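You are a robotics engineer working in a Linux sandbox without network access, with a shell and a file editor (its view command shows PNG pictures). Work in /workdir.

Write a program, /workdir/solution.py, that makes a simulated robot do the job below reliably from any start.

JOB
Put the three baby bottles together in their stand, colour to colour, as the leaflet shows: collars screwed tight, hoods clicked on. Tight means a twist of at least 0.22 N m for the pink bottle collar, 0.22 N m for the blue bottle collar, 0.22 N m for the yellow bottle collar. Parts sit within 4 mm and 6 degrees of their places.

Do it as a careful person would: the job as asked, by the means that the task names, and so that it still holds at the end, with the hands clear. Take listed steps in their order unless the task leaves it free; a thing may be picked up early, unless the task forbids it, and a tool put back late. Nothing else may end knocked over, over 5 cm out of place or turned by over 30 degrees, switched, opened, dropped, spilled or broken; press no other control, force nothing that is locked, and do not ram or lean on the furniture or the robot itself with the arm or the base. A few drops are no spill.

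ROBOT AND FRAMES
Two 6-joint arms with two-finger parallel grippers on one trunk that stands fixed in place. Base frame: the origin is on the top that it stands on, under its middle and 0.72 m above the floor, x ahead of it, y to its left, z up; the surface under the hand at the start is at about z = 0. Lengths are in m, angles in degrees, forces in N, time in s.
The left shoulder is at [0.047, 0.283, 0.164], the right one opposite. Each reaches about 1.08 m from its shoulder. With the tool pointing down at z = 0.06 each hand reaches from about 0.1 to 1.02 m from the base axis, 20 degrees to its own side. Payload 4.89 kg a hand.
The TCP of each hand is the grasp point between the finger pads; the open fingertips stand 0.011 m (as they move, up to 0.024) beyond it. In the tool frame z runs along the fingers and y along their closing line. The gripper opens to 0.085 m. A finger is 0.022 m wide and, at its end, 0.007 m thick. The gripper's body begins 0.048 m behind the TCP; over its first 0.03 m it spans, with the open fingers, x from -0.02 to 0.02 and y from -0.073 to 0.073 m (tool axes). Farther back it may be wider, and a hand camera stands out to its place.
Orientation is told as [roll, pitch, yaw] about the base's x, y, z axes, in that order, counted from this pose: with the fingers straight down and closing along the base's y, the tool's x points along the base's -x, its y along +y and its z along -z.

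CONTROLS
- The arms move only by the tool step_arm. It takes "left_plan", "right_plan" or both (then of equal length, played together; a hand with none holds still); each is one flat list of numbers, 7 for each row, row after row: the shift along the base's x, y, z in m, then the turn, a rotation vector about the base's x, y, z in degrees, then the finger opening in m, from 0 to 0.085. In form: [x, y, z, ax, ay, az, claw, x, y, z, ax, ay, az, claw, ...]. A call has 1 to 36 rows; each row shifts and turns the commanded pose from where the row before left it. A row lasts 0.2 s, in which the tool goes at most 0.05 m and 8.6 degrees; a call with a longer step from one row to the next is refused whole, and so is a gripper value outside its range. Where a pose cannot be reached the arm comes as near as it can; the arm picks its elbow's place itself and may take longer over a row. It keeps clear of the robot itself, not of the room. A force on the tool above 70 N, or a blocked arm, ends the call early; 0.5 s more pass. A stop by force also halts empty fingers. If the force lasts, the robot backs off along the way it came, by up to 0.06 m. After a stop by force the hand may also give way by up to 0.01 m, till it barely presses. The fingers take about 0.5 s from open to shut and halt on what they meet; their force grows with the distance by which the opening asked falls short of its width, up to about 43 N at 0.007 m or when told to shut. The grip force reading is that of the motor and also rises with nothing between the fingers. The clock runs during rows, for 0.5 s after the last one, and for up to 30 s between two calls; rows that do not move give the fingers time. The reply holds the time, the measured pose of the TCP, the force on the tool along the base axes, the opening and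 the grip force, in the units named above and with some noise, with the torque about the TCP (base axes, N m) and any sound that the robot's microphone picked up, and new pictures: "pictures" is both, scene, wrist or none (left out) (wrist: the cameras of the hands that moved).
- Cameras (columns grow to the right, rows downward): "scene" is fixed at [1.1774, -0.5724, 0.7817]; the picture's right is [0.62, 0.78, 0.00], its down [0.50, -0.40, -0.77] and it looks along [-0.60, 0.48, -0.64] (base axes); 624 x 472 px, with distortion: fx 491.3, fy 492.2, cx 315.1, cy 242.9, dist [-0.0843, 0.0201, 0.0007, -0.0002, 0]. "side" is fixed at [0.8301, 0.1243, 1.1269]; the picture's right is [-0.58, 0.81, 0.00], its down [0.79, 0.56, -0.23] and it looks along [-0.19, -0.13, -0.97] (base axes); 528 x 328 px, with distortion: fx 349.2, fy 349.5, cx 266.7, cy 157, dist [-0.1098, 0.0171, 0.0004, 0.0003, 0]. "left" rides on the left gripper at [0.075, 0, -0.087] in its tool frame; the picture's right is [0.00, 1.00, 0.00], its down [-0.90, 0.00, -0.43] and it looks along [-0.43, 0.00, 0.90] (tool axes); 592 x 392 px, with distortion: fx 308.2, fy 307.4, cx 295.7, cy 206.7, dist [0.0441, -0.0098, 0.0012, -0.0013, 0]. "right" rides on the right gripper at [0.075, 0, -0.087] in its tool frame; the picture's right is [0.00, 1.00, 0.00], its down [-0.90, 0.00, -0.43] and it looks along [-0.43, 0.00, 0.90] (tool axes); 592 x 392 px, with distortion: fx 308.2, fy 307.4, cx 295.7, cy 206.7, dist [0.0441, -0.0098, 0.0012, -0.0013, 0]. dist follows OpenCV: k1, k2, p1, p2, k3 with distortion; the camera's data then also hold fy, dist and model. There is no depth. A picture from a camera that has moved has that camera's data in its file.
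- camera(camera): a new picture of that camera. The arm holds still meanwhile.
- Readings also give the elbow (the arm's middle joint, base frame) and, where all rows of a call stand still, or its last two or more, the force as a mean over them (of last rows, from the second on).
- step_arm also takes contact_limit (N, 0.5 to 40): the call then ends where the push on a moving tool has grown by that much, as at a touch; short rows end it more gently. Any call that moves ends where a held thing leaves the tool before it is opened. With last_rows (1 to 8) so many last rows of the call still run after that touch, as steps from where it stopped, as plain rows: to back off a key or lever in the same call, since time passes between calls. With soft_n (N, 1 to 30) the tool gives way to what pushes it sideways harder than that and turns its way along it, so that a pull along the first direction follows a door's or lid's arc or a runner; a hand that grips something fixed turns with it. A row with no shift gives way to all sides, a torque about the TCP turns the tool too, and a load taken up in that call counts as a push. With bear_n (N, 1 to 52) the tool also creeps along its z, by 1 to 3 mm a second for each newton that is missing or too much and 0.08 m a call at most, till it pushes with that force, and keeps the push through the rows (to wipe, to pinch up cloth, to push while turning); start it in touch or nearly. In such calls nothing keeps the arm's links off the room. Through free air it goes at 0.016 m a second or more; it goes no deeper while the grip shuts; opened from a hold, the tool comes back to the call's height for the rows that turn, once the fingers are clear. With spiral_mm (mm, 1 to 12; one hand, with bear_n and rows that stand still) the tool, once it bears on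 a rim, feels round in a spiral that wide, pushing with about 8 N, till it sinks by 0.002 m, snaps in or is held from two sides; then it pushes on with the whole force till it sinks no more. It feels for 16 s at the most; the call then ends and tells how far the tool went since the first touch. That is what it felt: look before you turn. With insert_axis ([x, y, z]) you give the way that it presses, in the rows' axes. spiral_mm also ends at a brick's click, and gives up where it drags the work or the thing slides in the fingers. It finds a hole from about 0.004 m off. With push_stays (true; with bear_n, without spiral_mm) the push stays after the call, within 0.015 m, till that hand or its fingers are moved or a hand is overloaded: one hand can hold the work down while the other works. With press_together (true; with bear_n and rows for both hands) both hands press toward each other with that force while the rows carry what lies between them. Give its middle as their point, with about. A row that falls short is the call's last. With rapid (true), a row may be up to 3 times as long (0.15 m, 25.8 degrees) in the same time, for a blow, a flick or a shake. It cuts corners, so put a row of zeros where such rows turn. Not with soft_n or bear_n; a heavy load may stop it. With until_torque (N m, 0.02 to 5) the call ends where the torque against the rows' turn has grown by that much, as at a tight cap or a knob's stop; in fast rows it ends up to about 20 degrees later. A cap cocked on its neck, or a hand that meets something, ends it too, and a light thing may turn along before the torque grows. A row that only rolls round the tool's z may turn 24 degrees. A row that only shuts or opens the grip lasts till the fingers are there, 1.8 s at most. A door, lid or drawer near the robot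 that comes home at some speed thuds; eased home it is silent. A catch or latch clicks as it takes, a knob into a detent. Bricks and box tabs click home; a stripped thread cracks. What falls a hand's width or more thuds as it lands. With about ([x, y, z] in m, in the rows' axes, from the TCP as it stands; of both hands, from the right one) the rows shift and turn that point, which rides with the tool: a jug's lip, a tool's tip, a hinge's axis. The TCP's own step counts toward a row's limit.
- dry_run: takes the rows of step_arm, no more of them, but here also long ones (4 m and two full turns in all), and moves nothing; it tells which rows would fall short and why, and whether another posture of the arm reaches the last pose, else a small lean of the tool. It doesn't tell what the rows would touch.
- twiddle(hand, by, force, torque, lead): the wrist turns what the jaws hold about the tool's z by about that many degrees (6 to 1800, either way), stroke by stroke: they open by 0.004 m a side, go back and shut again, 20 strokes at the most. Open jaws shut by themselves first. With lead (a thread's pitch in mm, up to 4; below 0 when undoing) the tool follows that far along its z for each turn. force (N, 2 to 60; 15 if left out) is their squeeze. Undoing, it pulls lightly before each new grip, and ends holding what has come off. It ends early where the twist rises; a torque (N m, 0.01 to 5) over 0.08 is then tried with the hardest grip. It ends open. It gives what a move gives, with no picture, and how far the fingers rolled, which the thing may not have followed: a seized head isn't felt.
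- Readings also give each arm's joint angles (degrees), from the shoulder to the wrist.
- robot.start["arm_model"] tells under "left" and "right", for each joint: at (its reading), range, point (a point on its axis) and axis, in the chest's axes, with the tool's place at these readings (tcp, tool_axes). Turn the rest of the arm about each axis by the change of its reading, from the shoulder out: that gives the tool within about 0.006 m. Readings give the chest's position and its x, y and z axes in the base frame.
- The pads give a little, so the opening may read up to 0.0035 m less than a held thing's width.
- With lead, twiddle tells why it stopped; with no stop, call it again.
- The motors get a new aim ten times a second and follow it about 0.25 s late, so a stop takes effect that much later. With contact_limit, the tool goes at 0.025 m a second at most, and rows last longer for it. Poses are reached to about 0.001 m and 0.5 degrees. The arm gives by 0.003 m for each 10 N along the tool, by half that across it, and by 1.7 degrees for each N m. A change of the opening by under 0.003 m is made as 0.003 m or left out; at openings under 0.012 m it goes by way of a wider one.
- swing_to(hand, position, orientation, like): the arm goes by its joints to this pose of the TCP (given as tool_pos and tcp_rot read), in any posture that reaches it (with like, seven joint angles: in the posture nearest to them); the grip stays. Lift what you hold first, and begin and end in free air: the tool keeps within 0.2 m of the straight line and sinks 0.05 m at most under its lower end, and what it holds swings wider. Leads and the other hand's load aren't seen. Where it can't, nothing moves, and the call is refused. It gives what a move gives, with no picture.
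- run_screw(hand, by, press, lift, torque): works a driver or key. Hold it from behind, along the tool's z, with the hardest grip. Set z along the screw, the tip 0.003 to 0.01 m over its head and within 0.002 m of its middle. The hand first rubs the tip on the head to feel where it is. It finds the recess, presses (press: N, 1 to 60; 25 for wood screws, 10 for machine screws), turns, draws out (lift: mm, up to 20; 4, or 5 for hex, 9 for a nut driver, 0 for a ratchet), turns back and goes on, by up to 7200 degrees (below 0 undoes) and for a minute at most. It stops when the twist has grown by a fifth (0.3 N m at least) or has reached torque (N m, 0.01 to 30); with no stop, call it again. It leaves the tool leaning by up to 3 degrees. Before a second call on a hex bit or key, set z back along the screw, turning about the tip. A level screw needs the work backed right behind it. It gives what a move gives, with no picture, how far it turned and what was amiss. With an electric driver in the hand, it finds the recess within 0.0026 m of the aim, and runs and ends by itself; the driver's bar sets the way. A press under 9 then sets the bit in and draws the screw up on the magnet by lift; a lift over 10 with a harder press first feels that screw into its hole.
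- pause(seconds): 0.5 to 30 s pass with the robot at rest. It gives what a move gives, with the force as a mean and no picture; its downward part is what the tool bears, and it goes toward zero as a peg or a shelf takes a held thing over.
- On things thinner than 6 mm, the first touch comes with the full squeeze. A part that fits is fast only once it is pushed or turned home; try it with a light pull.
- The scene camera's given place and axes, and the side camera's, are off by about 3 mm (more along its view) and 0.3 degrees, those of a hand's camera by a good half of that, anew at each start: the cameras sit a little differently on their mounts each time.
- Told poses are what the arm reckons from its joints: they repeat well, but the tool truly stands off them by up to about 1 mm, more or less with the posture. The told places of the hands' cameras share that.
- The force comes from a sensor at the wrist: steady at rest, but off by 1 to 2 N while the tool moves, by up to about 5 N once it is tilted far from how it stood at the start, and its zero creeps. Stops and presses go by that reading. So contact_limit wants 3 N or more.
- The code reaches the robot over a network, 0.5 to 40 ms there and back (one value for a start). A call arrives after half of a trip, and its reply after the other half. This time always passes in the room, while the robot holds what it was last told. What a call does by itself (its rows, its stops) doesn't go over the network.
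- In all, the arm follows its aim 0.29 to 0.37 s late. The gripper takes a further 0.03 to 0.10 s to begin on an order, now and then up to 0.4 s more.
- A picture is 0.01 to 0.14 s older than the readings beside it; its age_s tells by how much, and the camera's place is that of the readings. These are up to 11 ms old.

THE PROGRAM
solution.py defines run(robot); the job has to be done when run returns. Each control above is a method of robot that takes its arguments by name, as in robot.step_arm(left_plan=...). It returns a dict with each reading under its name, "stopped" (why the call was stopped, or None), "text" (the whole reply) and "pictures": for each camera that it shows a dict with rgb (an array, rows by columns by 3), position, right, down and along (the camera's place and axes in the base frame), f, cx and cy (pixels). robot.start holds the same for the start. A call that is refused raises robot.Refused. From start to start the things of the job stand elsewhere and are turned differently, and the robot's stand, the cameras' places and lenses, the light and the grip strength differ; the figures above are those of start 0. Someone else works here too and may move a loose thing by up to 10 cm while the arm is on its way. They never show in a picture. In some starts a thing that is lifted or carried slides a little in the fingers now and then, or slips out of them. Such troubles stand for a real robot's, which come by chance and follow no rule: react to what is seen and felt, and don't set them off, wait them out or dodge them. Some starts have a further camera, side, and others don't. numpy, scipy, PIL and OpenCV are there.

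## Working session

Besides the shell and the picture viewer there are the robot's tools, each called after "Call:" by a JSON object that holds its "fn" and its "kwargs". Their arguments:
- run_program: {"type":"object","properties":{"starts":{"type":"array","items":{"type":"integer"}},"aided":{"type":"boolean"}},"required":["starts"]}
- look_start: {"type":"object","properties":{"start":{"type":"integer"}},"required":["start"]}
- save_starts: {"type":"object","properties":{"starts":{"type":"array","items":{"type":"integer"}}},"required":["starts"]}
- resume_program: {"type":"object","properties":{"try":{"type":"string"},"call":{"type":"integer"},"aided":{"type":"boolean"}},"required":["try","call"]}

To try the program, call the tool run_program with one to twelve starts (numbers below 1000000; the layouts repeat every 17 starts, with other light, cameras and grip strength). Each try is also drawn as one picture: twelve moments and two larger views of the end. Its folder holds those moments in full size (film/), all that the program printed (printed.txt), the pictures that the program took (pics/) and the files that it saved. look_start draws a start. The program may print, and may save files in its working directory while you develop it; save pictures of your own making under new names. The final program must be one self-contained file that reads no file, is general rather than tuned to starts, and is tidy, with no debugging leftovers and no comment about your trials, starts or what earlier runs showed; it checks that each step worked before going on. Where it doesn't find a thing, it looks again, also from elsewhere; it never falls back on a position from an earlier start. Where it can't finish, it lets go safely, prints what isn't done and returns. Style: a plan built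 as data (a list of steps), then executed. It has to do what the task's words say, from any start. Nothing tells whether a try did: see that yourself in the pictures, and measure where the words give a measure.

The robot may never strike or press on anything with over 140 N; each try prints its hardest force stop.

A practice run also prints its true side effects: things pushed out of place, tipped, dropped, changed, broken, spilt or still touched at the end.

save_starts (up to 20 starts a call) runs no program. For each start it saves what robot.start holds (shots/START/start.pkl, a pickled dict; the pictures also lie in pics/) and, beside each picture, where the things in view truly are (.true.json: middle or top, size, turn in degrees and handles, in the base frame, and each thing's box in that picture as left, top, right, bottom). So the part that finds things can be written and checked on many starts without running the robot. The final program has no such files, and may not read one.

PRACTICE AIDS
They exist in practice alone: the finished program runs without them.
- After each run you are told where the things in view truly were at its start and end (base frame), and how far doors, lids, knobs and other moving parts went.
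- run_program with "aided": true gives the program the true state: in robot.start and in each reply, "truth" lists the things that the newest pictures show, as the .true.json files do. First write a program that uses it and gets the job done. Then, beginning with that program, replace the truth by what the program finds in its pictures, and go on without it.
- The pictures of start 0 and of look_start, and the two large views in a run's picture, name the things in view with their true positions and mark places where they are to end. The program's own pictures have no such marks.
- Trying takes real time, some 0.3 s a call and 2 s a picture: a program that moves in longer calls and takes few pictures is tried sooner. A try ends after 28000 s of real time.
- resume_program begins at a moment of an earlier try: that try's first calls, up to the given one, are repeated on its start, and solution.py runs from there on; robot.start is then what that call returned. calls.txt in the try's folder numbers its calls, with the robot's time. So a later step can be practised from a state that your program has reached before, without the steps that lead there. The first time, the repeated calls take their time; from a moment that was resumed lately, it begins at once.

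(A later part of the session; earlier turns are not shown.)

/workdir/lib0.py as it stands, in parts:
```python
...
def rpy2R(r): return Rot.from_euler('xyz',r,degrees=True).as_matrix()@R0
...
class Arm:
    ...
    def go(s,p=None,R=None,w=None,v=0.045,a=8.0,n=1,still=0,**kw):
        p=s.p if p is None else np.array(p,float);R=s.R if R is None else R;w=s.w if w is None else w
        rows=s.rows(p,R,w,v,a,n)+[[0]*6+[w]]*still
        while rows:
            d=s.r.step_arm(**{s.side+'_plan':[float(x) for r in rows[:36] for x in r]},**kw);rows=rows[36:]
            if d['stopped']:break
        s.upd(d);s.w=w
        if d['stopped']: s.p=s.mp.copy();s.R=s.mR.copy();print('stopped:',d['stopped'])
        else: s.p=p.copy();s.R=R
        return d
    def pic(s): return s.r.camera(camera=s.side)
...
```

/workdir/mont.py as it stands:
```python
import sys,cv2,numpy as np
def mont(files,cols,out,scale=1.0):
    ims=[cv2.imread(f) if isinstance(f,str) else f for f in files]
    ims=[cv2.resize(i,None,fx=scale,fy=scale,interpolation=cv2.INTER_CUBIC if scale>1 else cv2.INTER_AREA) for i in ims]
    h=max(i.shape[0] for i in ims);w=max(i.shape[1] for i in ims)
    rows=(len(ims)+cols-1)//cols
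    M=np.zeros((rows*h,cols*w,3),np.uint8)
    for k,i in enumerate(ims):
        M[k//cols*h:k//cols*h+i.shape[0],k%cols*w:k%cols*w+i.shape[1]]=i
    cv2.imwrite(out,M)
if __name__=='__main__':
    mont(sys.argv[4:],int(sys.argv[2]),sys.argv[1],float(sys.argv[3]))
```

View /workdir/v/a.png

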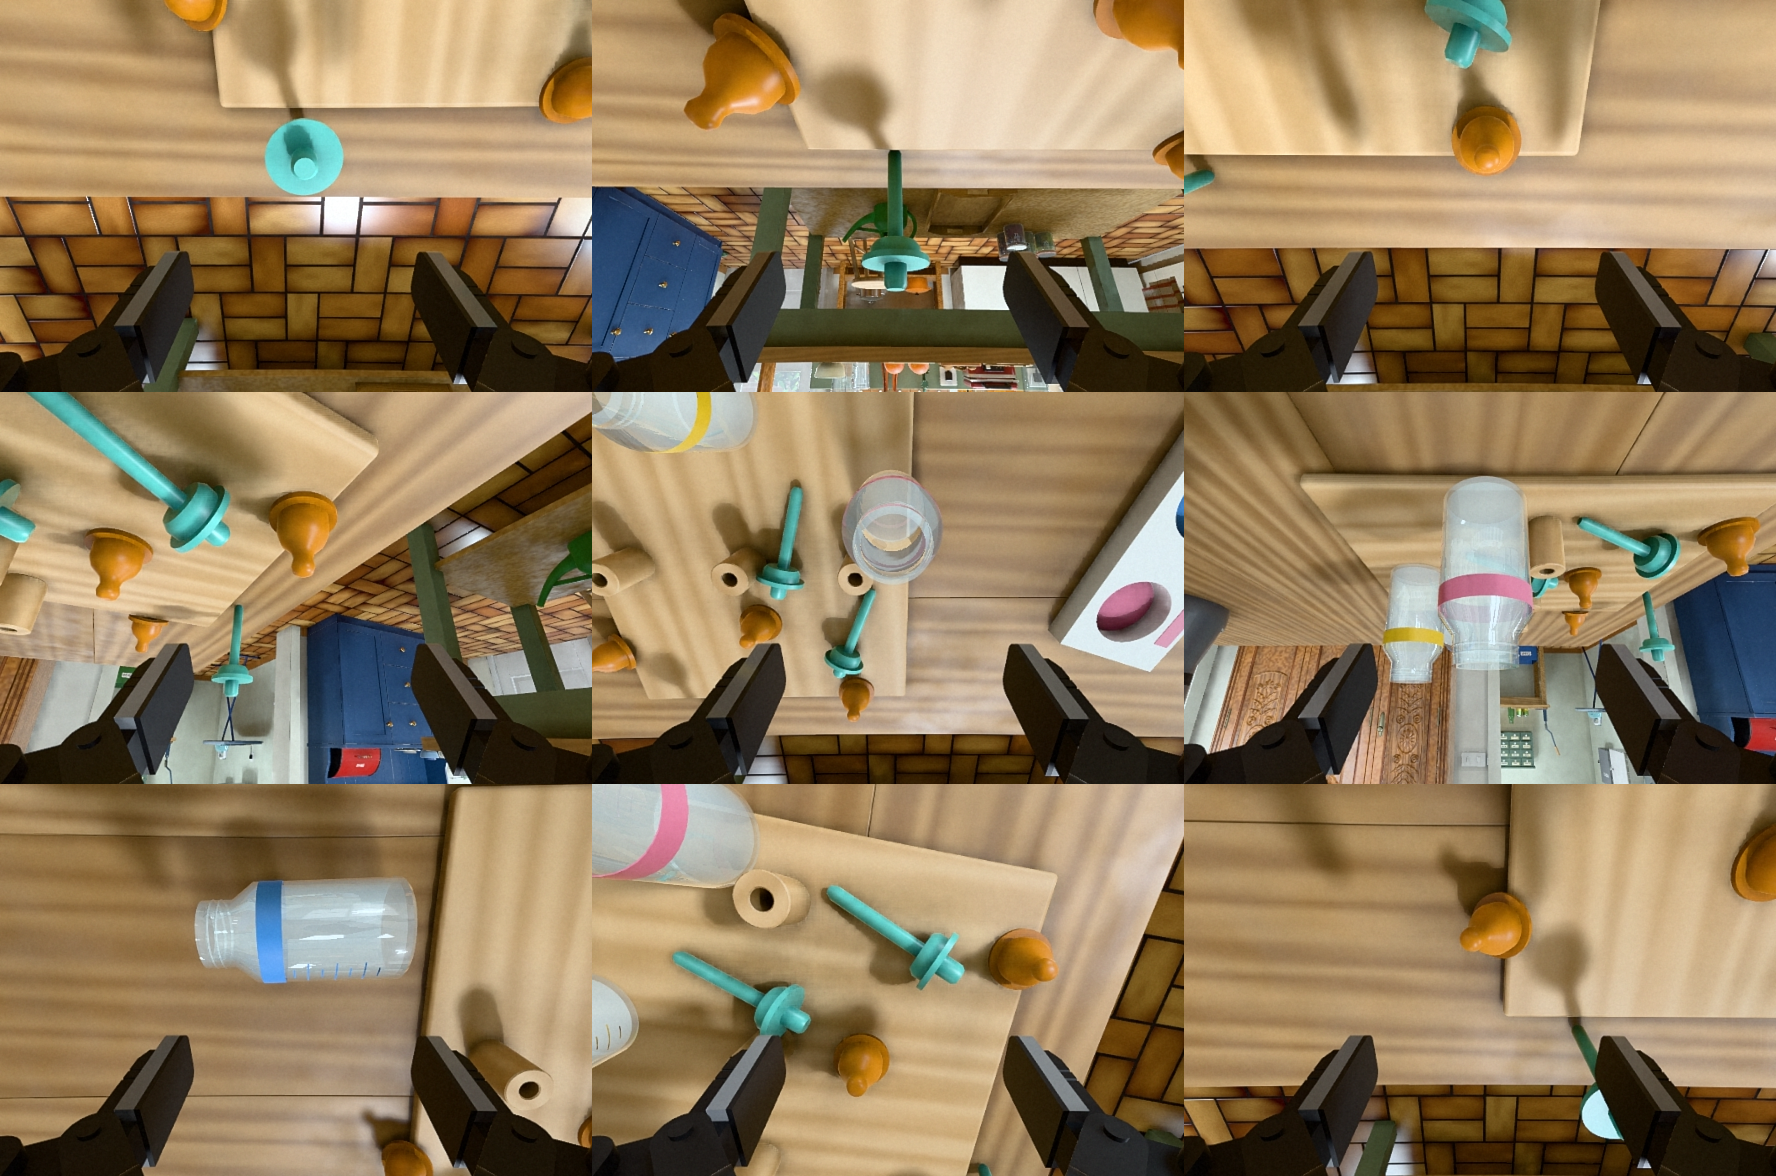

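View /workdir/v/b.png

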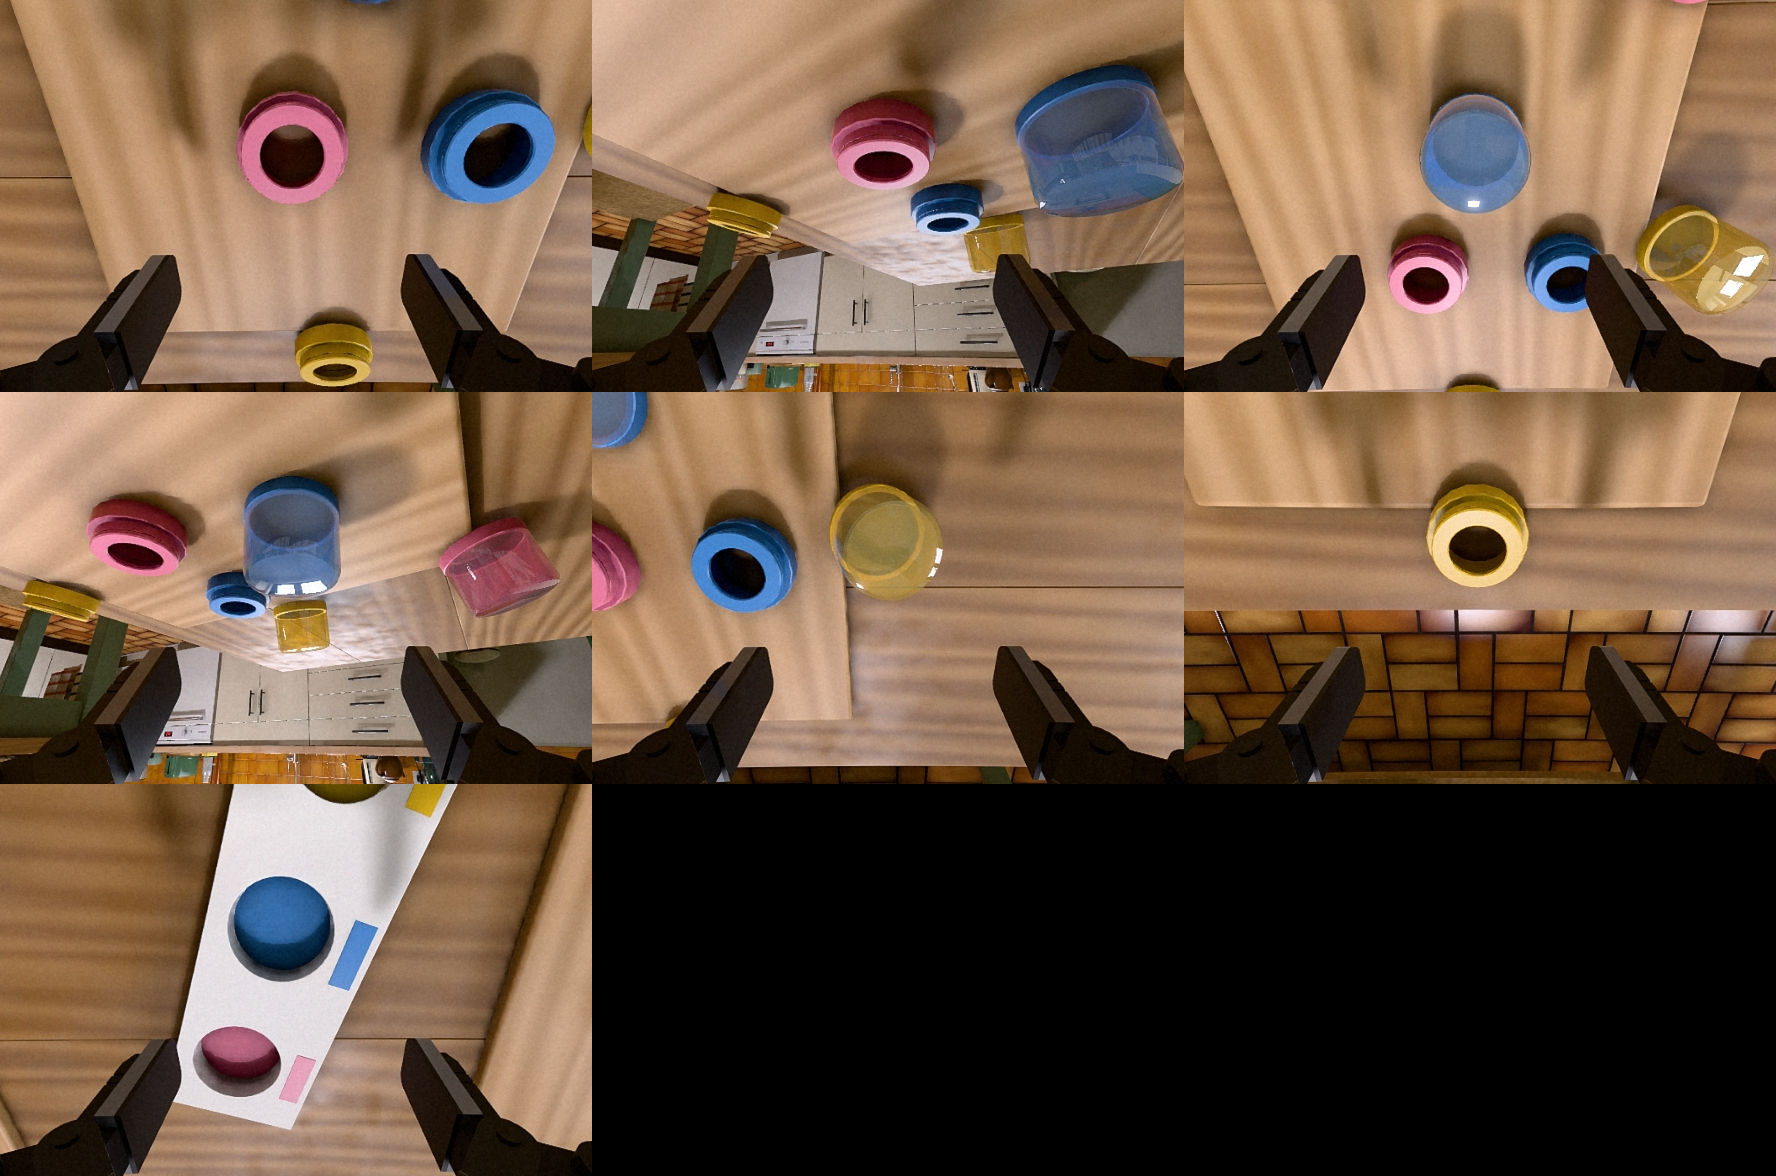

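```bash
cd /workdir; cat > vis0.py <<'E'
import numpy as np,cv2,json
class Cam:
    def __init__(s,d,rgb=None):
        s.p=np.array(d['position'],float);R=np.array([d['right'],d['down'],d['along']],float)
        u,_,v=np.linalg.svd(R);s.R=u@v
        s.K=np.array([[d['f'],0,d['cx']],[0,d.get('fy',d['f']),d['cy']],[0,0,1]]);s.dist=np.array(d.get('dist',[0]*5),float)
        s.rgb=d.get('rgb') if rgb is None else rgb
    def px(s,P):
        q=(np.asarray(P)-s.p)@s.R.T;x=q[...,0]/q[...,2];y=q[...,1]/q[...,2];k1,k2,p1,p2,k3=s.dist
        r=x*x+y*y;g=1+r*(k1+r*(k2+r*k3))
        return np.stack([s.K[0,0]*(x*g+2*p1*x*y+p2*(r+2*x*x))+s.K[0,2],s.K[1,1]*(y*g+p1*(r+2*y*y)+2*p2*x*y)+s.K[1,2]],-1)
def load(stem):
    return Cam(json.load(open(stem+'.json')),cv2.imread(stem+'.png')[...,::-1].copy())
def rect(c,o,ex,ey,xr,yr,sc=10):
    xs=np.arange(xr[0],xr[1],1/sc);ys=np.arange(yr[1],yr[0],-1/sc)
    P=np.array(o)+1e-3*(xs[None,:,None]*np.array(ex)+ys[:,None,None]*np.array(ey))
    uv=c.px(P).astype(np.float32)
    im=cv2.remap(c.rgb[...,::-1].copy(),uv[...,0],uv[...,1],cv2.INTER_CUBIC)
    g=im.copy()
    for x in range(int(np.ceil(xr[0]/5))*5,xr[1],5):
        X=int((x-xr[0])*sc);cv2.line(g,(X,0),(X,9999),(255,255,255) if x%10 else (0,0,0),1)
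        if x%10==0:cv2.putText(im,str(x),(X+2,12),0,0.45,(0,0,255),1)
    for y in range(int(np.ceil(yr[0]/5))*5,yr[1],5):
        Y=int((yr[1]-y)*sc);cv2.line(g,(0,Y),(9999,Y),(255,255,255) if y%10 else (0,0,0),1)
        if y%10==0:cv2.putText(im,str(y),(2,Y-2),0,0.45,(0,0,255),1)
    return cv2.addWeighted(im,0.75,g,0.25,0)
def side(c,o,a,xr,yr,sc=10):
    a=np.array(a,float);v=c.p-np.array(o);ex=np.cross(a,v);ex/=np.linalg.norm(ex)
    return rect(c,o,ex,a,xr,yr,sc)
E
python3 - <<'E'
from vis0 import *;from mont import mont
D='runs/003_start0/pics/'
Z=[0,0,1]
ims=[side(load(D+'009_right'),[0.661,-0.378,0],Z,(-25,25),(-10,95),9),
side(load(D+'019_right'),[0.64,-0.231,0.01],Z,(-25,25),(-20,85),9),
side(load(D+'029_right'),[0.473,-0.199,0.01],Z,(-30,30),(-5,105),9),
rect(load(D+'034_right'),[0.437,-0.451,0.025],[1,0,0],[0,-1,0],(-30,30),(-5,105),9)]
mont(ims,4,'v/a.png')
ims=[side(load(D+'054_left'),[0.529,0.252,0.01],Z,(-30,30),(-20,60),9),
side(load(D+'064_left'),[0.449,0.282,0.01],Z,(-30,30),(-20,60),9),
rect(load(D+'049_left'),[0.529,0.252,0.029],[1,0,0],[0,1,0],(-30,30),(-30,30),9),
rect(load(D+'024_right'),[0.473,-0.199,0.108],[1,0,0],[0,1,0],(-30,30),(-30,30),9),
rect(load(D+'004_right'),[0.661,-0.378,0.068],[1,0,0],[0,1,0],(-30,30),(-30,30),9),
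rect(load(D+'078_left'),[0.473,0.02,0.022],[.9455,-.3256,0],[.3256,.9455,0],(-50,130),(-50,50),3.5),
]
mont(ims,3,'v/b.png')
E
```

```text
(no output)
```

View /workdir/v/a.png

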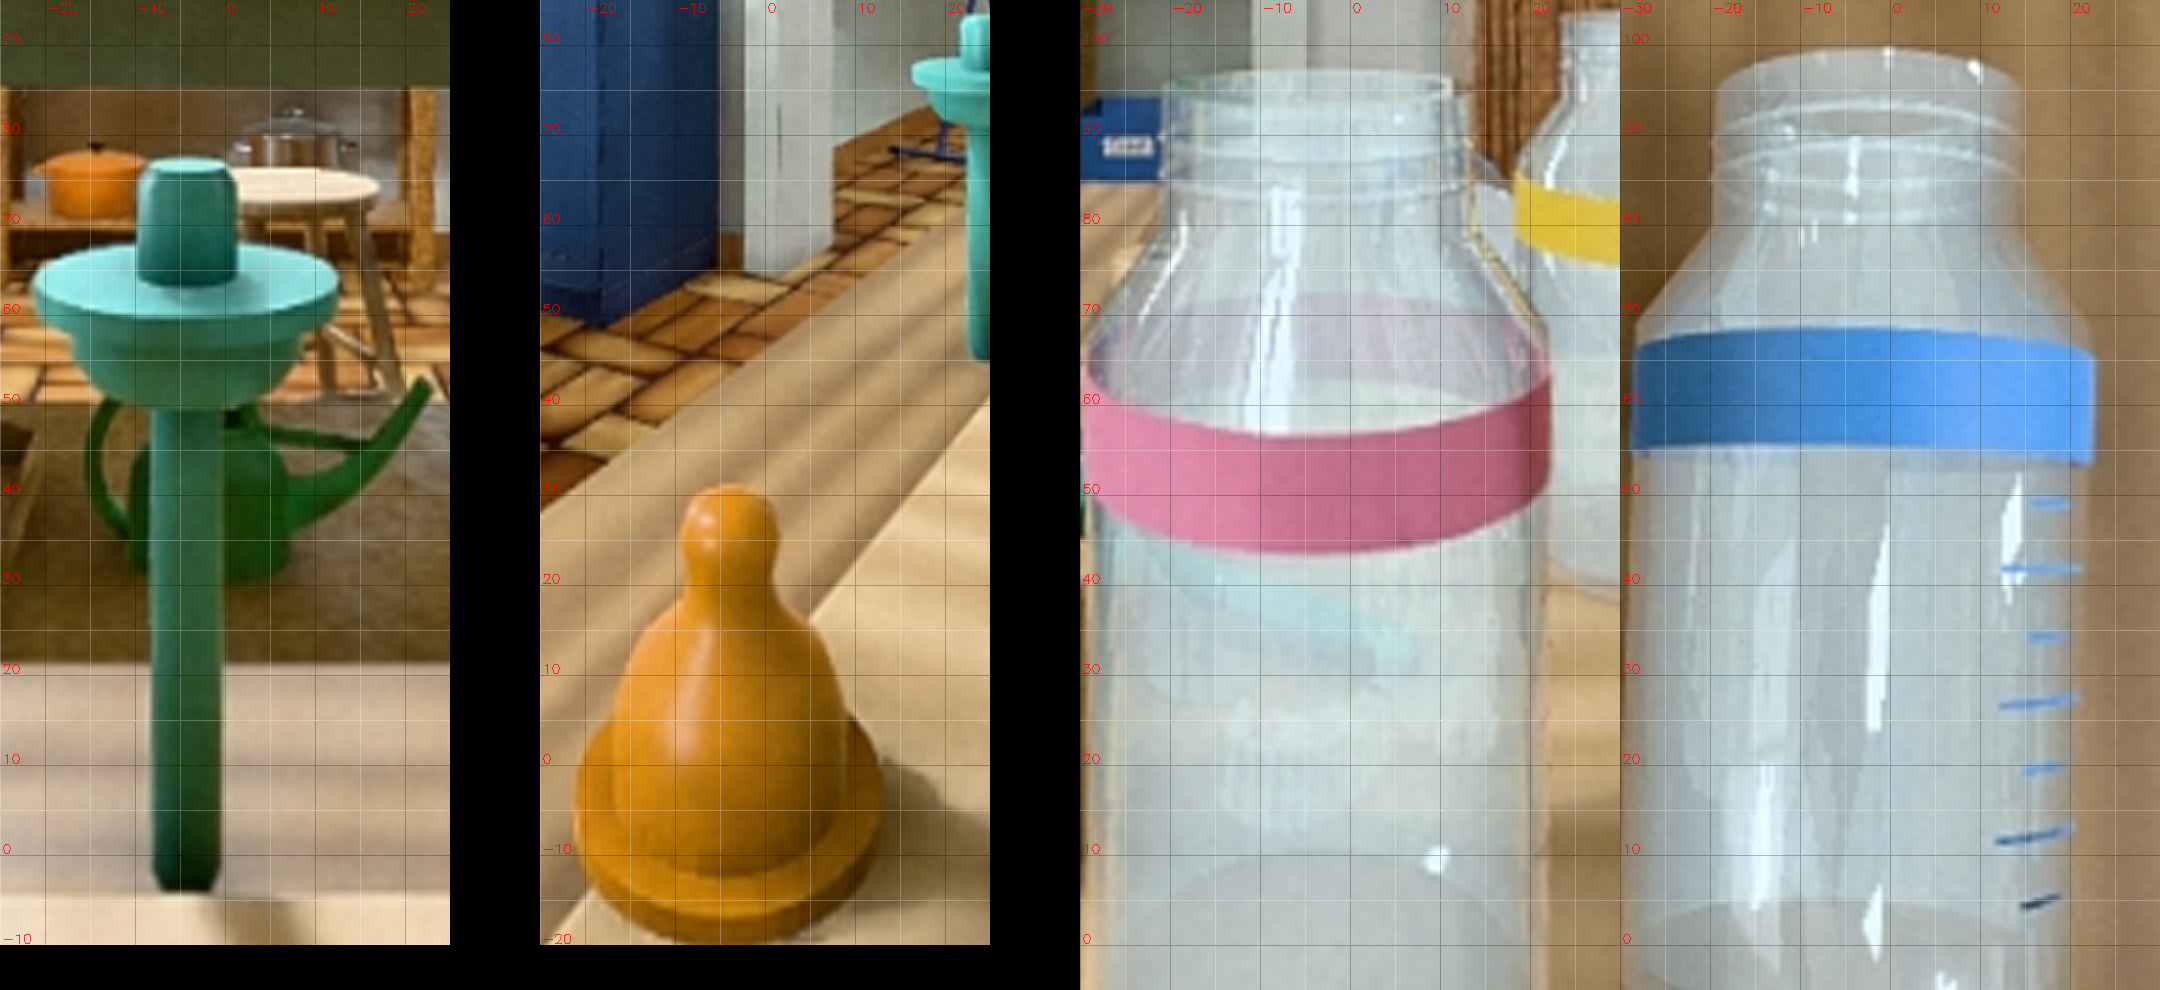

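View /workdir/v/b.png

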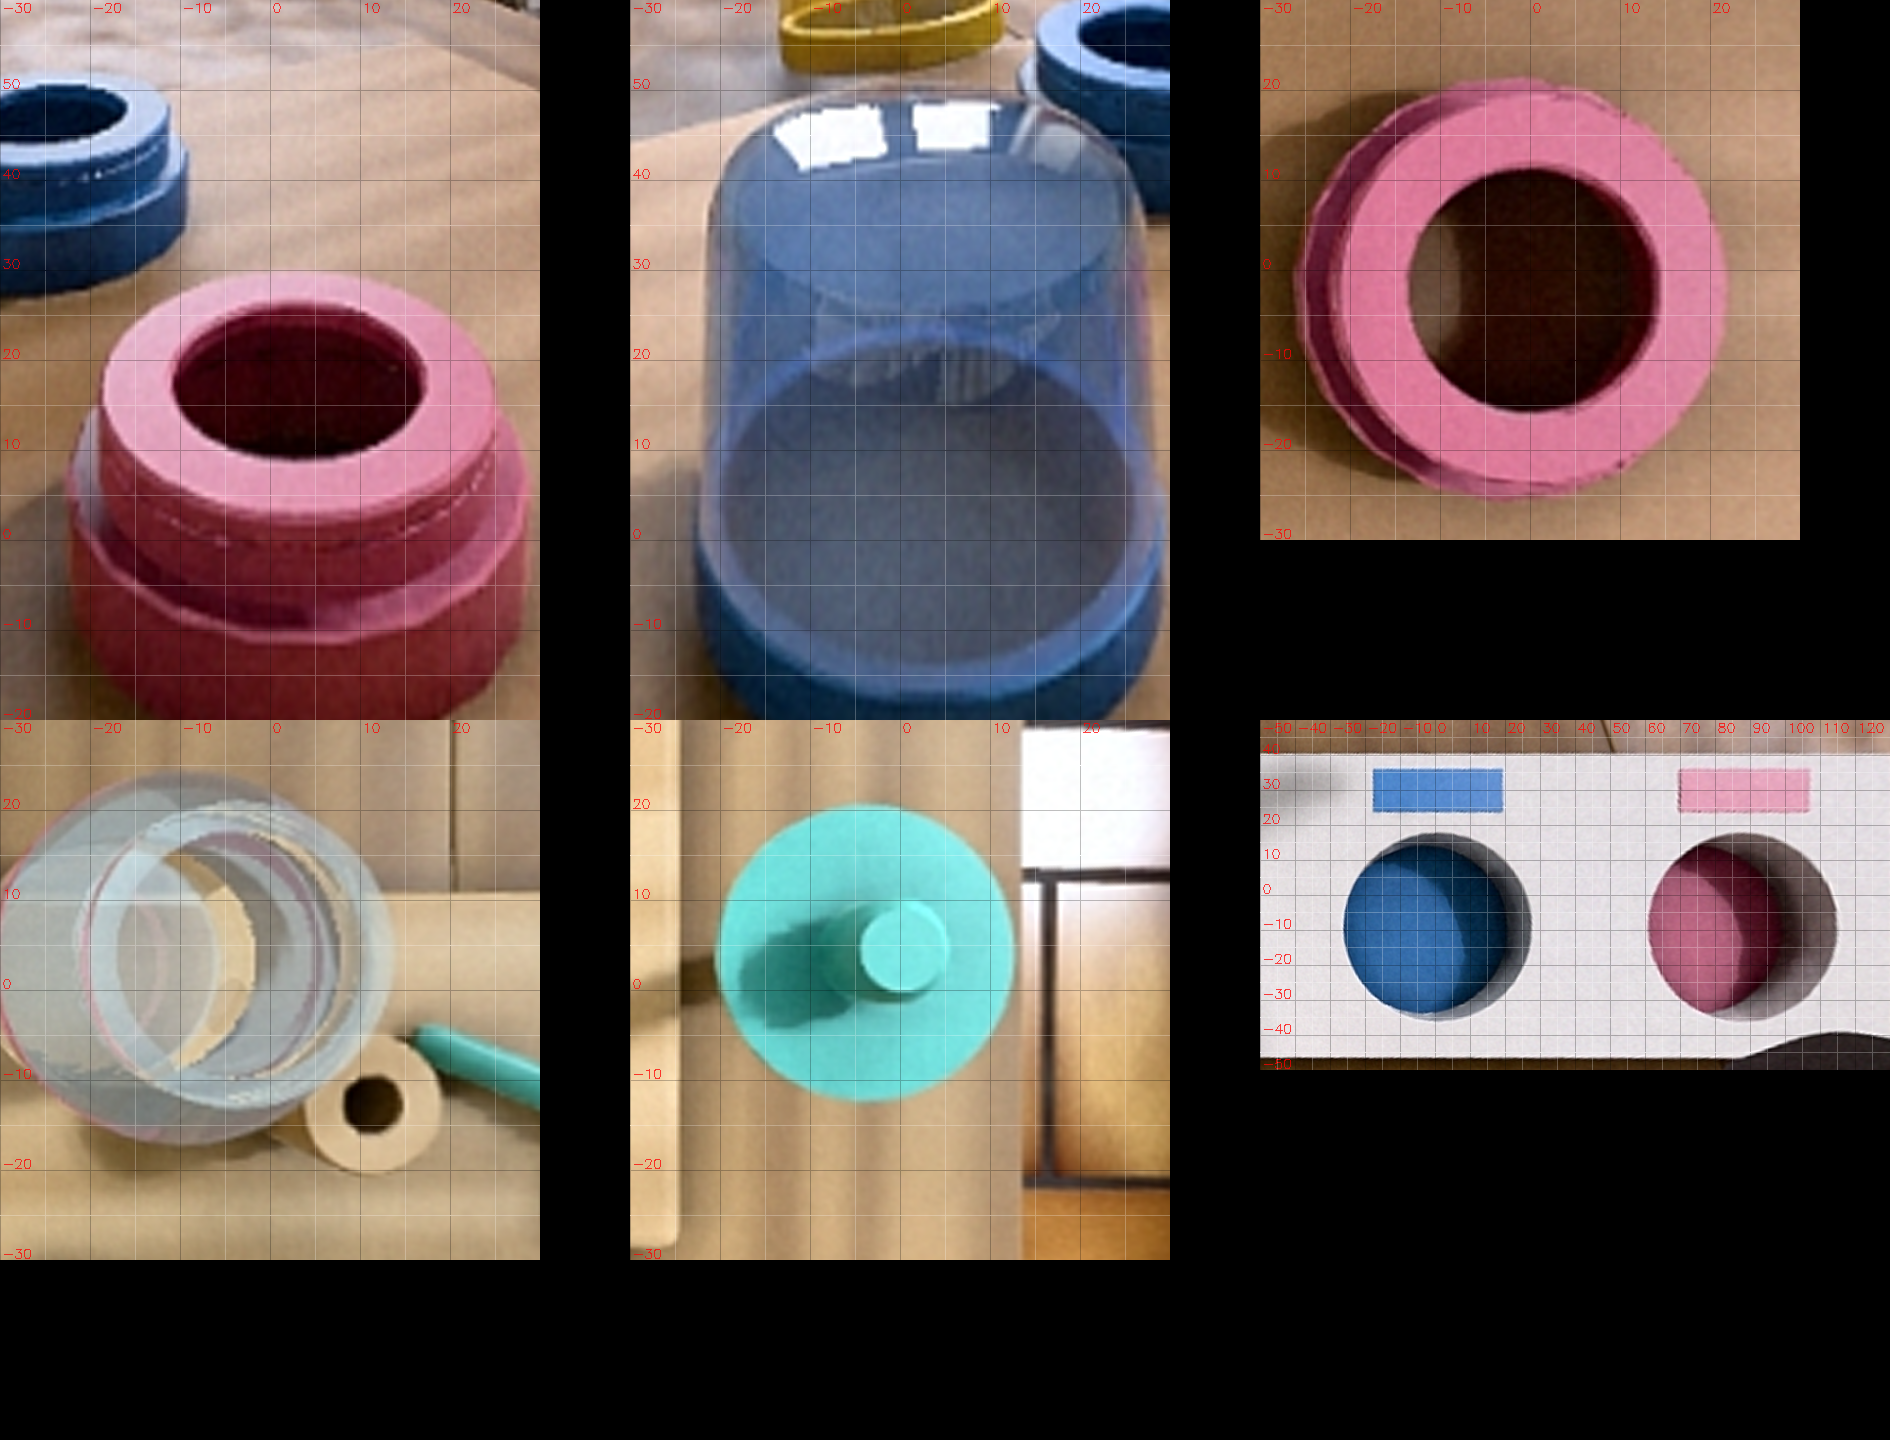

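```bash
cd /workdir
cat >> lib0.py <<'E'
def brief(d,side,tag=''):
    extra=[l for l in d['text'].split('\n') if not any(l.startswith(k) for k in ('time_s','left_','right_','chest','left joints','right joints'))]
    print(tag,d['time_s'],d[side+'_tool_pos'],d[side+'_tcp_rot'],'F',d[side+'_ft_force'],'T',d[side+'_wrist_torque'],'w',d[side+'_gripper_width'],d[side+'_gripper_force'],d['stopped'],extra)
def tru(d,near,r=0.04):
    for t in d.get('truth',[]):
        if np.hypot(t['centre'][0]-near[0],t['centre'][1]-near[1])<r: print('    ',t['name'],t['centre'],t['yaw'],t['tilt'],t['foot_top_z'])
E
cat lib0.py > solution.py; cat >> solution.py <<'E'
def run(robot):
    L=Arm(robot,'left');Rr=Arm(robot,'right')
    a=np.radians(82);ex=np.array([np.cos(a),np.sin(a)]);ey=np.array([-ex[1],ex[0]])
    S=np.array([0.439,-0.03])+0.085*ex+0.006*ey
    L.go([0.5,0.35,0.25])
    def pp(A,src,zg,wopen,wg,zp,tag,lim=5,rel=True):
        A.go([A.p[0],A.p[1],0.22]);A.go([*src,0.22],rpy2R([0,0,0]),w=wopen);A.go([*src,zg+0.02]);A.go([*src,zg],v=0.01)
        brief(A.go(w=wg),A.side,tag+' grip')
        A.go([*src,0.22]);d=A.pic();tru(d,src)
        A.go([*S,0.22]);A.go([*S,zp+0.025],still=2);d=A.pic();brief(A.d,A.side,'above')
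        brief(A.go([*S,zp-0.008],v=0.002,contact_limit=lim),A.side,tag+' down')
        tru(A.pic(),S)
        if rel:
            A.go(w=wopen);A.go([*S,0.2]);tru(A.pic(),S)
    pp(Rr,[0.391,-0.322],0.082,0.075,0.04,0.076,'bottle')
    pp(Rr,[0.491,-0.318],0.101,0.04,0.0,0.13,'vent')
    pp(Rr,[0.584,-0.396],0.040,0.05,0.022,0.135,'teat')
    Rr.go([0.5,-0.3,0.25])
    pp(L,[0.609,0.224],0.033,0.075,0.04,0.112,'collar',rel=False)
E
```

```text
(no output)
```

Call:
{"fn": "run_program", "kwargs": {"starts": [5], "aided": true}}

```text
start 5: the program ran to its end; ended at 76 s after 59 calls; force stops 0; side effects: feeds collar2 is still touched; picture: runs/004_start5/film.png
truly, at the start (base frame, m): bottle stand middle [0.439, -0.03, 0.011], turned 82.0 degrees; pink feeding bottle middle [0.369, -0.215, 0.059], turned 133.0 degrees; vent tube middle [0.377, -0.385, 0.021], turned -17.0 degrees; bottle teat middle [0.584, -0.396, 0.027], turned 92.0 degrees; blue feeding bottle middle [0.566, -0.33, 0.059], turned 175.0 degrees; vent tube middle [0.491, -0.318, 0.05], turned 92.0 degrees; bottle teat middle [0.646, -0.384, 0.021], turned -151.0 degrees; yellow feeding bottle middle [0.391, -0.322, 0.059], turned 92.0 degrees; vent tube middle [0.513, -0.243, 0.021], turned -31.0 degrees; bottle teat middle [0.635, -0.184, 0.021], turned -84.0 degrees; pink bottle collar middle [0.503, 0.401, 0.015], turned 52.0 degrees; pink bottle hood middle [0.351, 0.244, 0.027], turned -82.0 degrees; blue bottle collar middle [0.588, 0.374, 0.02], turned 49.0 degrees; blue bottle hood middle [0.47, 0.252, 0.031], turned -36.0 degrees; yellow bottle collar middle [0.609, 0.224, 0.02], turned 65.0 degrees; yellow bottle hood middle [0.415, 0.36, 0.031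], turned -179.0 degrees
truly, at the end (base frame, m): bottle stand middle [0.439, -0.03, 0.011], turned 82.0 degrees; pink feeding bottle middle [0.369, -0.215, 0.059], turned 133.0 degrees; vent tube middle [0.377, -0.385, 0.021], turned -17.0 degrees; bottle teat middle [0.445, 0.056, 0.123], turned 93.0 degrees; blue feeding bottle middle [0.483, -0.363, 0.059], turned 174.0 degrees; vent tube middle [0.445, 0.056, 0.079], turned 92.0 degrees; bottle teat middle [0.646, -0.384, 0.021], turned -151.0 degrees; yellow feeding bottle middle [0.445, 0.056, 0.054], turned 93.0 degrees; vent tube middle [0.513, -0.243, 0.021], turned -31.0 degrees; bottle teat middle [0.635, -0.185, 0.021], turned -84.0 degrees; pink bottle collar middle [0.503, 0.401, 0.015], turned 52.0 degrees; pink bottle hood middle [0.351, 0.244, 0.027], turned -82.0 degrees; blue bottle collar middle [0.588, 0.374, 0.02], turned 49.0 degrees; blue bottle hood middle [0.47, 0.252, 0.031], turned -36.0 degrees; yellow bottle collar middle [0.445, 0.055, 0.112], turned 65.0 degrees; yellow bottle hood middle [0.415, 0.36, 0.031], turned -179.0 degrees
 0.056, 0.054] 93.0 0 [0.005, 0.103]
teat grip 45.3 [0.5832, -0.396, 0.0397] [0.1, 0.1, 0.0] F [-0.5, -0.1, 1.3] T [0.03, -0.06, -0.01] w 0.0221 3.5 None []
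     bottle teat [0.584, -0.396, 0.207] 93.0 0 [0.19, 0.223]
above 53.0 [0.4444, 0.0552, 0.1599] [0.1, 0.0, 0.0] F [-0.7, -0.6, 1.2] T [0.08, -0.09, 0.02] w 0.0221 3.9 None []
stopped: stopped in row 16 (right hand): the force on the tool changed by as much as was asked; the commanded pose now lies on the row's line, as far along as the tool got
teat down 56.7 [0.4445, 0.0554, 0.135] [0.0, 0.0, 0.0] F [-0.4, -1.0, 2.2] T [0.15, -0.06, 0.0] w 0.0221 3.5 stopped in row 16 (right hand): the force on the tool changed by as much as was asked; the commanded pose now lies on the row's line, as far along as the tool got ["stopped in row 16 (right hand): the force on the tool changed by as much as was asked; the commanded pose now lies on the row's line, as far along as the tool got"]
     bottle teat [0.445, 0.056, 0.122] 93.0 0 [0.106, 0.139]
     vent tube [0.445, 0.056, 0.078] 92.0 0 [0.039, 0.118]
     yellow feeding bottle [0.445, 0.056, 0.054] 93.0 0 [0.005, 0.103]
     bottle teat [0.445, 0.056, 0.123] 93.0 0 [0.106, 0.139]
     vent tube [0.445, 0.056, 0.079] 92.0 0 [0.039, 0.118]
     yellow feeding bottle [0.445, 0.056, 0.054] 93.0 0 [0.005, 0.103]
collar grip 68.4 [0.6092, 0.2235, 0.0333] [0.0, 0.0, 0.0] F [0.0, 0.0, 0.2] T [0.01, -0.01, 0.01] w 0.0488 40.3 None []
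     yellow bottle collar [0.609, 0.224, 0.207] 65.0 0 [0.197, 0.216]
above 73.5 [0.4448, 0.0545, 0.1369] [0.0, 0.0, 0.0] F [0.0, -0.2, 0.1] T [0.03, 0.01, 0.01] w 0.0488 39.9 None []
stopped: stopped in row 9 (left hand): the force on the tool changed by as much as was asked; the commanded pose now lies on the row's line, as far along as the tool got
collar down 75.8 [0.4447, 0.0547, 0.1257] [0.0, 0.0, 0.0] F [-0.1, 0.4, 1.1] T [0.04, -0.01, 0.02] w 0.0488 40.0 stopped in row 9 (left hand): the force on the tool changed by as much as was asked; the commanded pose now lies on the row's line, as far along as the tool got ["stopped in row 9 (left hand): the force on the tool changed by as much as was asked; the commanded pose now lies on the row's line, as far along as the tool got"]
     bottle teat [0.445, 0.056, 0.123] 93.0 0 [0.106, 0.139]
     vent tube [0.445, 0.056, 0.079] 92.0 0 [0.039, 0.118]
     yellow feeding bottle [0.445, 0.056, 0.054] 93.0 0 [0.005, 0.103]
     yellow bottle collar [0.445, 0.055, 0.112] 65.0 0 [0.102, 0.121]
```

```bash
cd /workdir; grep -v '^stopped' runs/004_start5/printed.txt | cut -c1-170 | head -16; python3 mont.py v/a.png 4 0.8 $(ls runs/004_start5/pics/*.png | grep -v 000_)
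```

```text
bottle grip 7.5 [0.3906, -0.3219, 0.0825] [-0.1, 0.0, 0.0] F [-1.1, -0.9, 3.4] T [0.14, -0.17, 0.0] w 0.0499 35.6 None []
     yellow feeding bottle [0.391, -0.322, 0.197] 93.0 0 [0.148, 0.246]
above 13.3 [0.4445, 0.0551, 0.101] [-0.1, 0.0, 0.0] F [-0.3, -0.5, 1.3] T [0.07, -0.04, 0.01] w 0.0499 35.2 None []
bottle down 16.9 [0.445, 0.0556, 0.0773] [-0.1, 0.0, 0.0] F [-0.2, -0.6, 2.4] T [0.09, -0.05, 0.02] w 0.0499 35.1 stopped in row 15 (right hand): the force on the tool ch
     yellow feeding bottle [0.445, 0.056, 0.054] 93.0 0 [0.005, 0.103]
     yellow feeding bottle [0.445, 0.056, 0.054] 93.0 0 [0.005, 0.103]
vent grip 26.3 [0.4913, -0.318, 0.1017] [0.1, 0.0, 0.0] F [-0.3, -0.1, 3.6] T [-0.04, -0.1, -0.01] w 0.0108 41.0 None []
     vent tube [0.49, -0.317, 0.168] 92.0 0 [0.129, 0.208]
above 31.7 [0.4448, 0.0545, 0.155] [0.1, 0.0, 0.0] F [-0.4, -0.8, 1.3] T [0.1, -0.04, 0.0] w 0.0108 40.9 None []
vent down 35.5 [0.4451, 0.0549, 0.1306] [0.1, 0.0, 0.0] F [-0.1, -1.0, 1.8] T [0.11, -0.02, 0.0] w 0.0108 40.8 stopped in row 16 (right hand): the force on the tool chang
     vent tube [0.445, 0.056, 0.079] 92.0 0 [0.039, 0.118]
     yellow feeding bottle [0.445, 0.056, 0.054] 93.0 0 [0.005, 0.103]
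     vent tube [0.445, 0.056, 0.079] 92.0 0 [0.039, 0.118]
     yellow feeding bottle [0.445, 0.056, 0.054] 93.0 0 [0.005, 0.103]
teat grip 45.3 [0.5832, -0.396, 0.0397] [0.1, 0.1, 0.0] F [-0.5, -0.1, 1.3] T [0.03, -0.06, -0.01] w 0.0221 3.5 None []
     bottle teat [0.584, -0.396, 0.207] 93.0 0 [0.19, 0.223]
```

View /workdir/v/a.png

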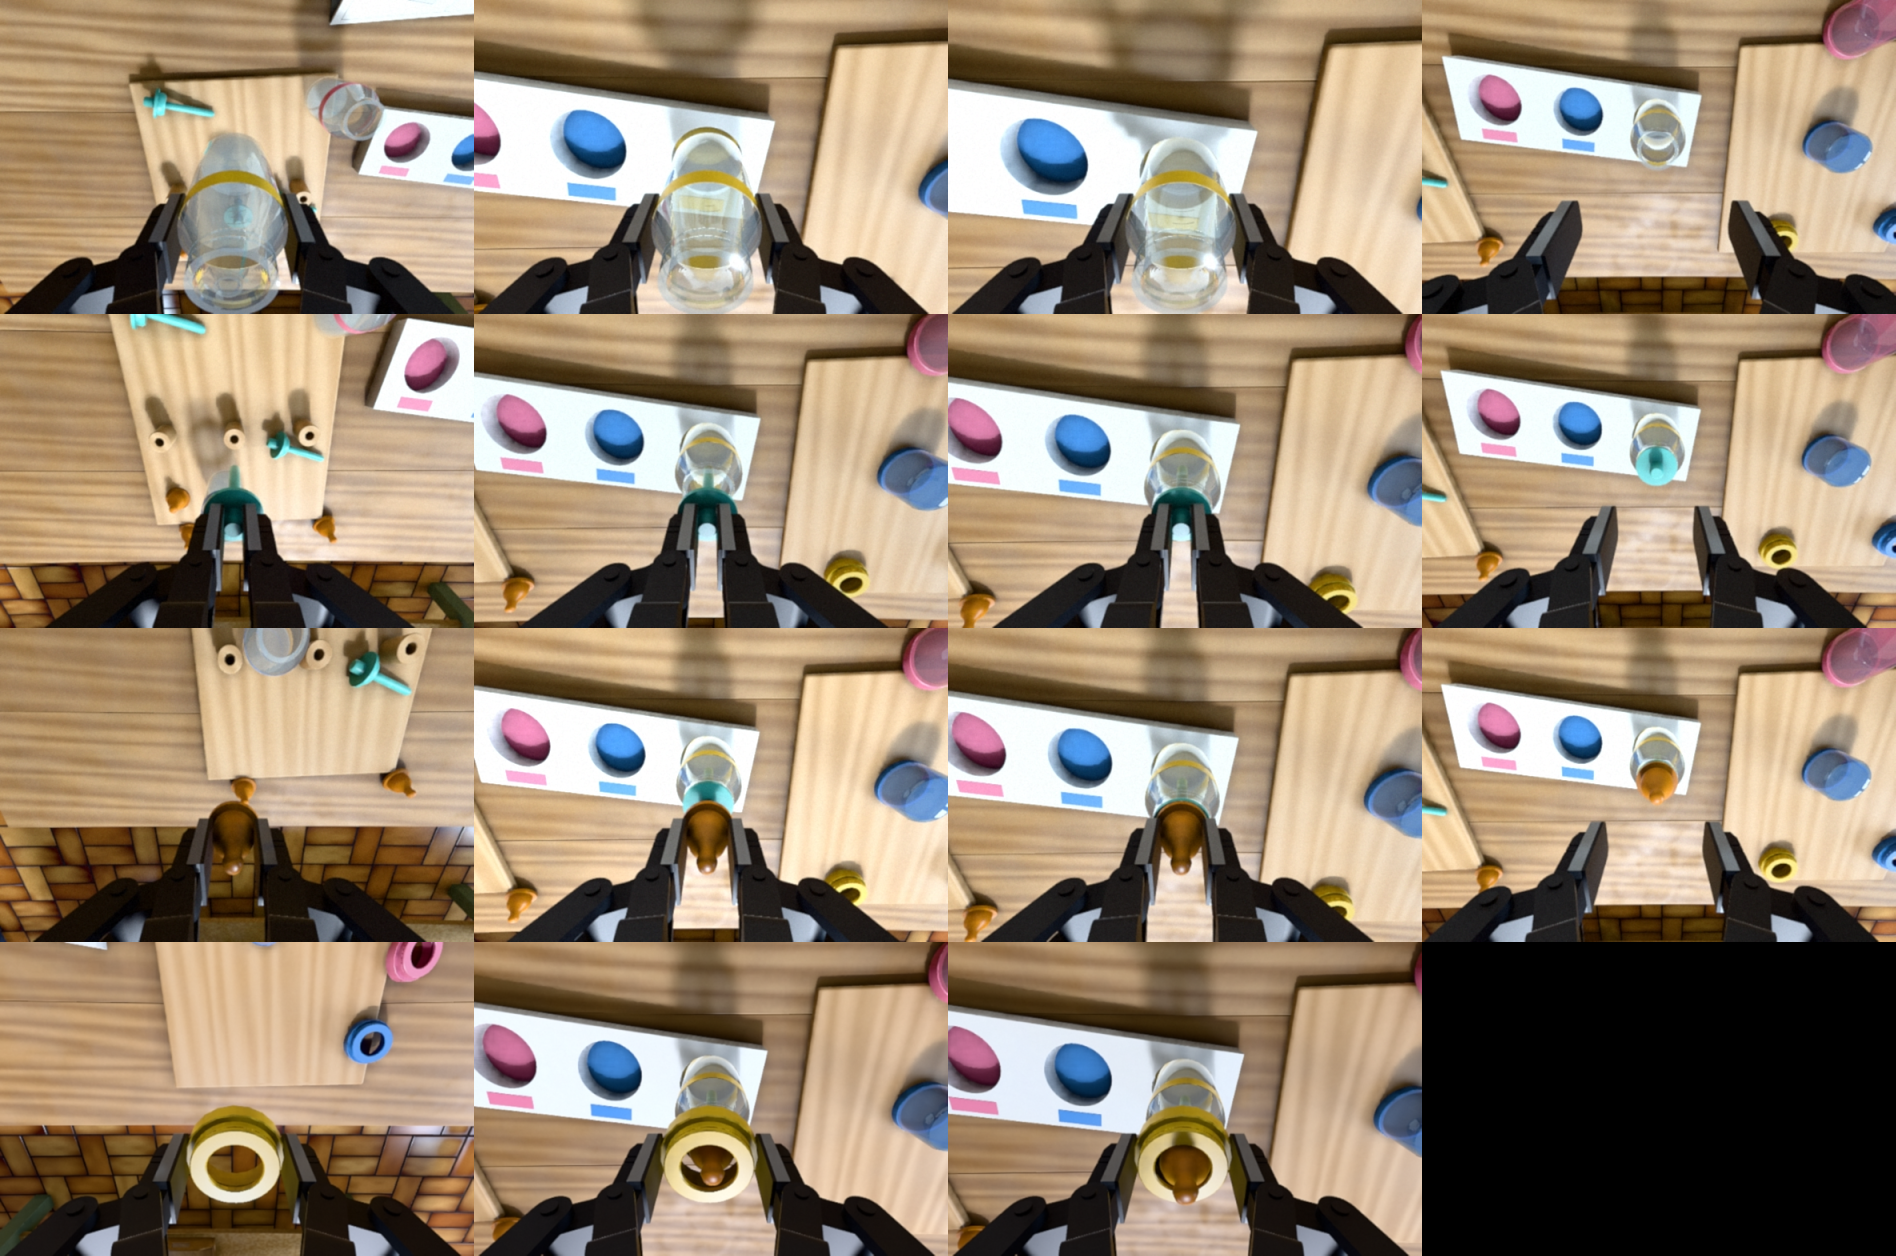

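```bash
cd /workdir; python3 - <<'E'
import re
s=open('lib0.py').read()
s=s.replace(";print('stopped:',d['stopped'])","")
s=s.replace("d['stopped'],extra)","[e[:150] for e in extra])")
open('lib0.py','w').write(s)
E
cat lib0.py > solution.py; cat >> solution.py <<'E'
def run(robot):
    L=Arm(robot,'left');Rr=Arm(robot,'right');L.w=0.04
    S=[0.445,0.056]
    def rot(deg,**kw):
        n=int(np.ceil(abs(deg)/10))
        d=robot.step_arm(left_plan=[0,0,0,0,0,deg/n,0.04]*n+[0,0,0,0,0,0,0.04]*2,pictures='wrist',**kw);brief(d,'left','rot')
        print('     ',[(t['name'][-8:],t['centre'],t['yaw']) for t in d['truth'] if abs(t['centre'][1]-0.02)<0.06])
    for i in range(3): rot(50,bear_n=6)
    for i in range(6): rot(-50,bear_n=6)
    print(robot.pause(seconds=0.5)['text'])
E
```

```text
(no output)
```

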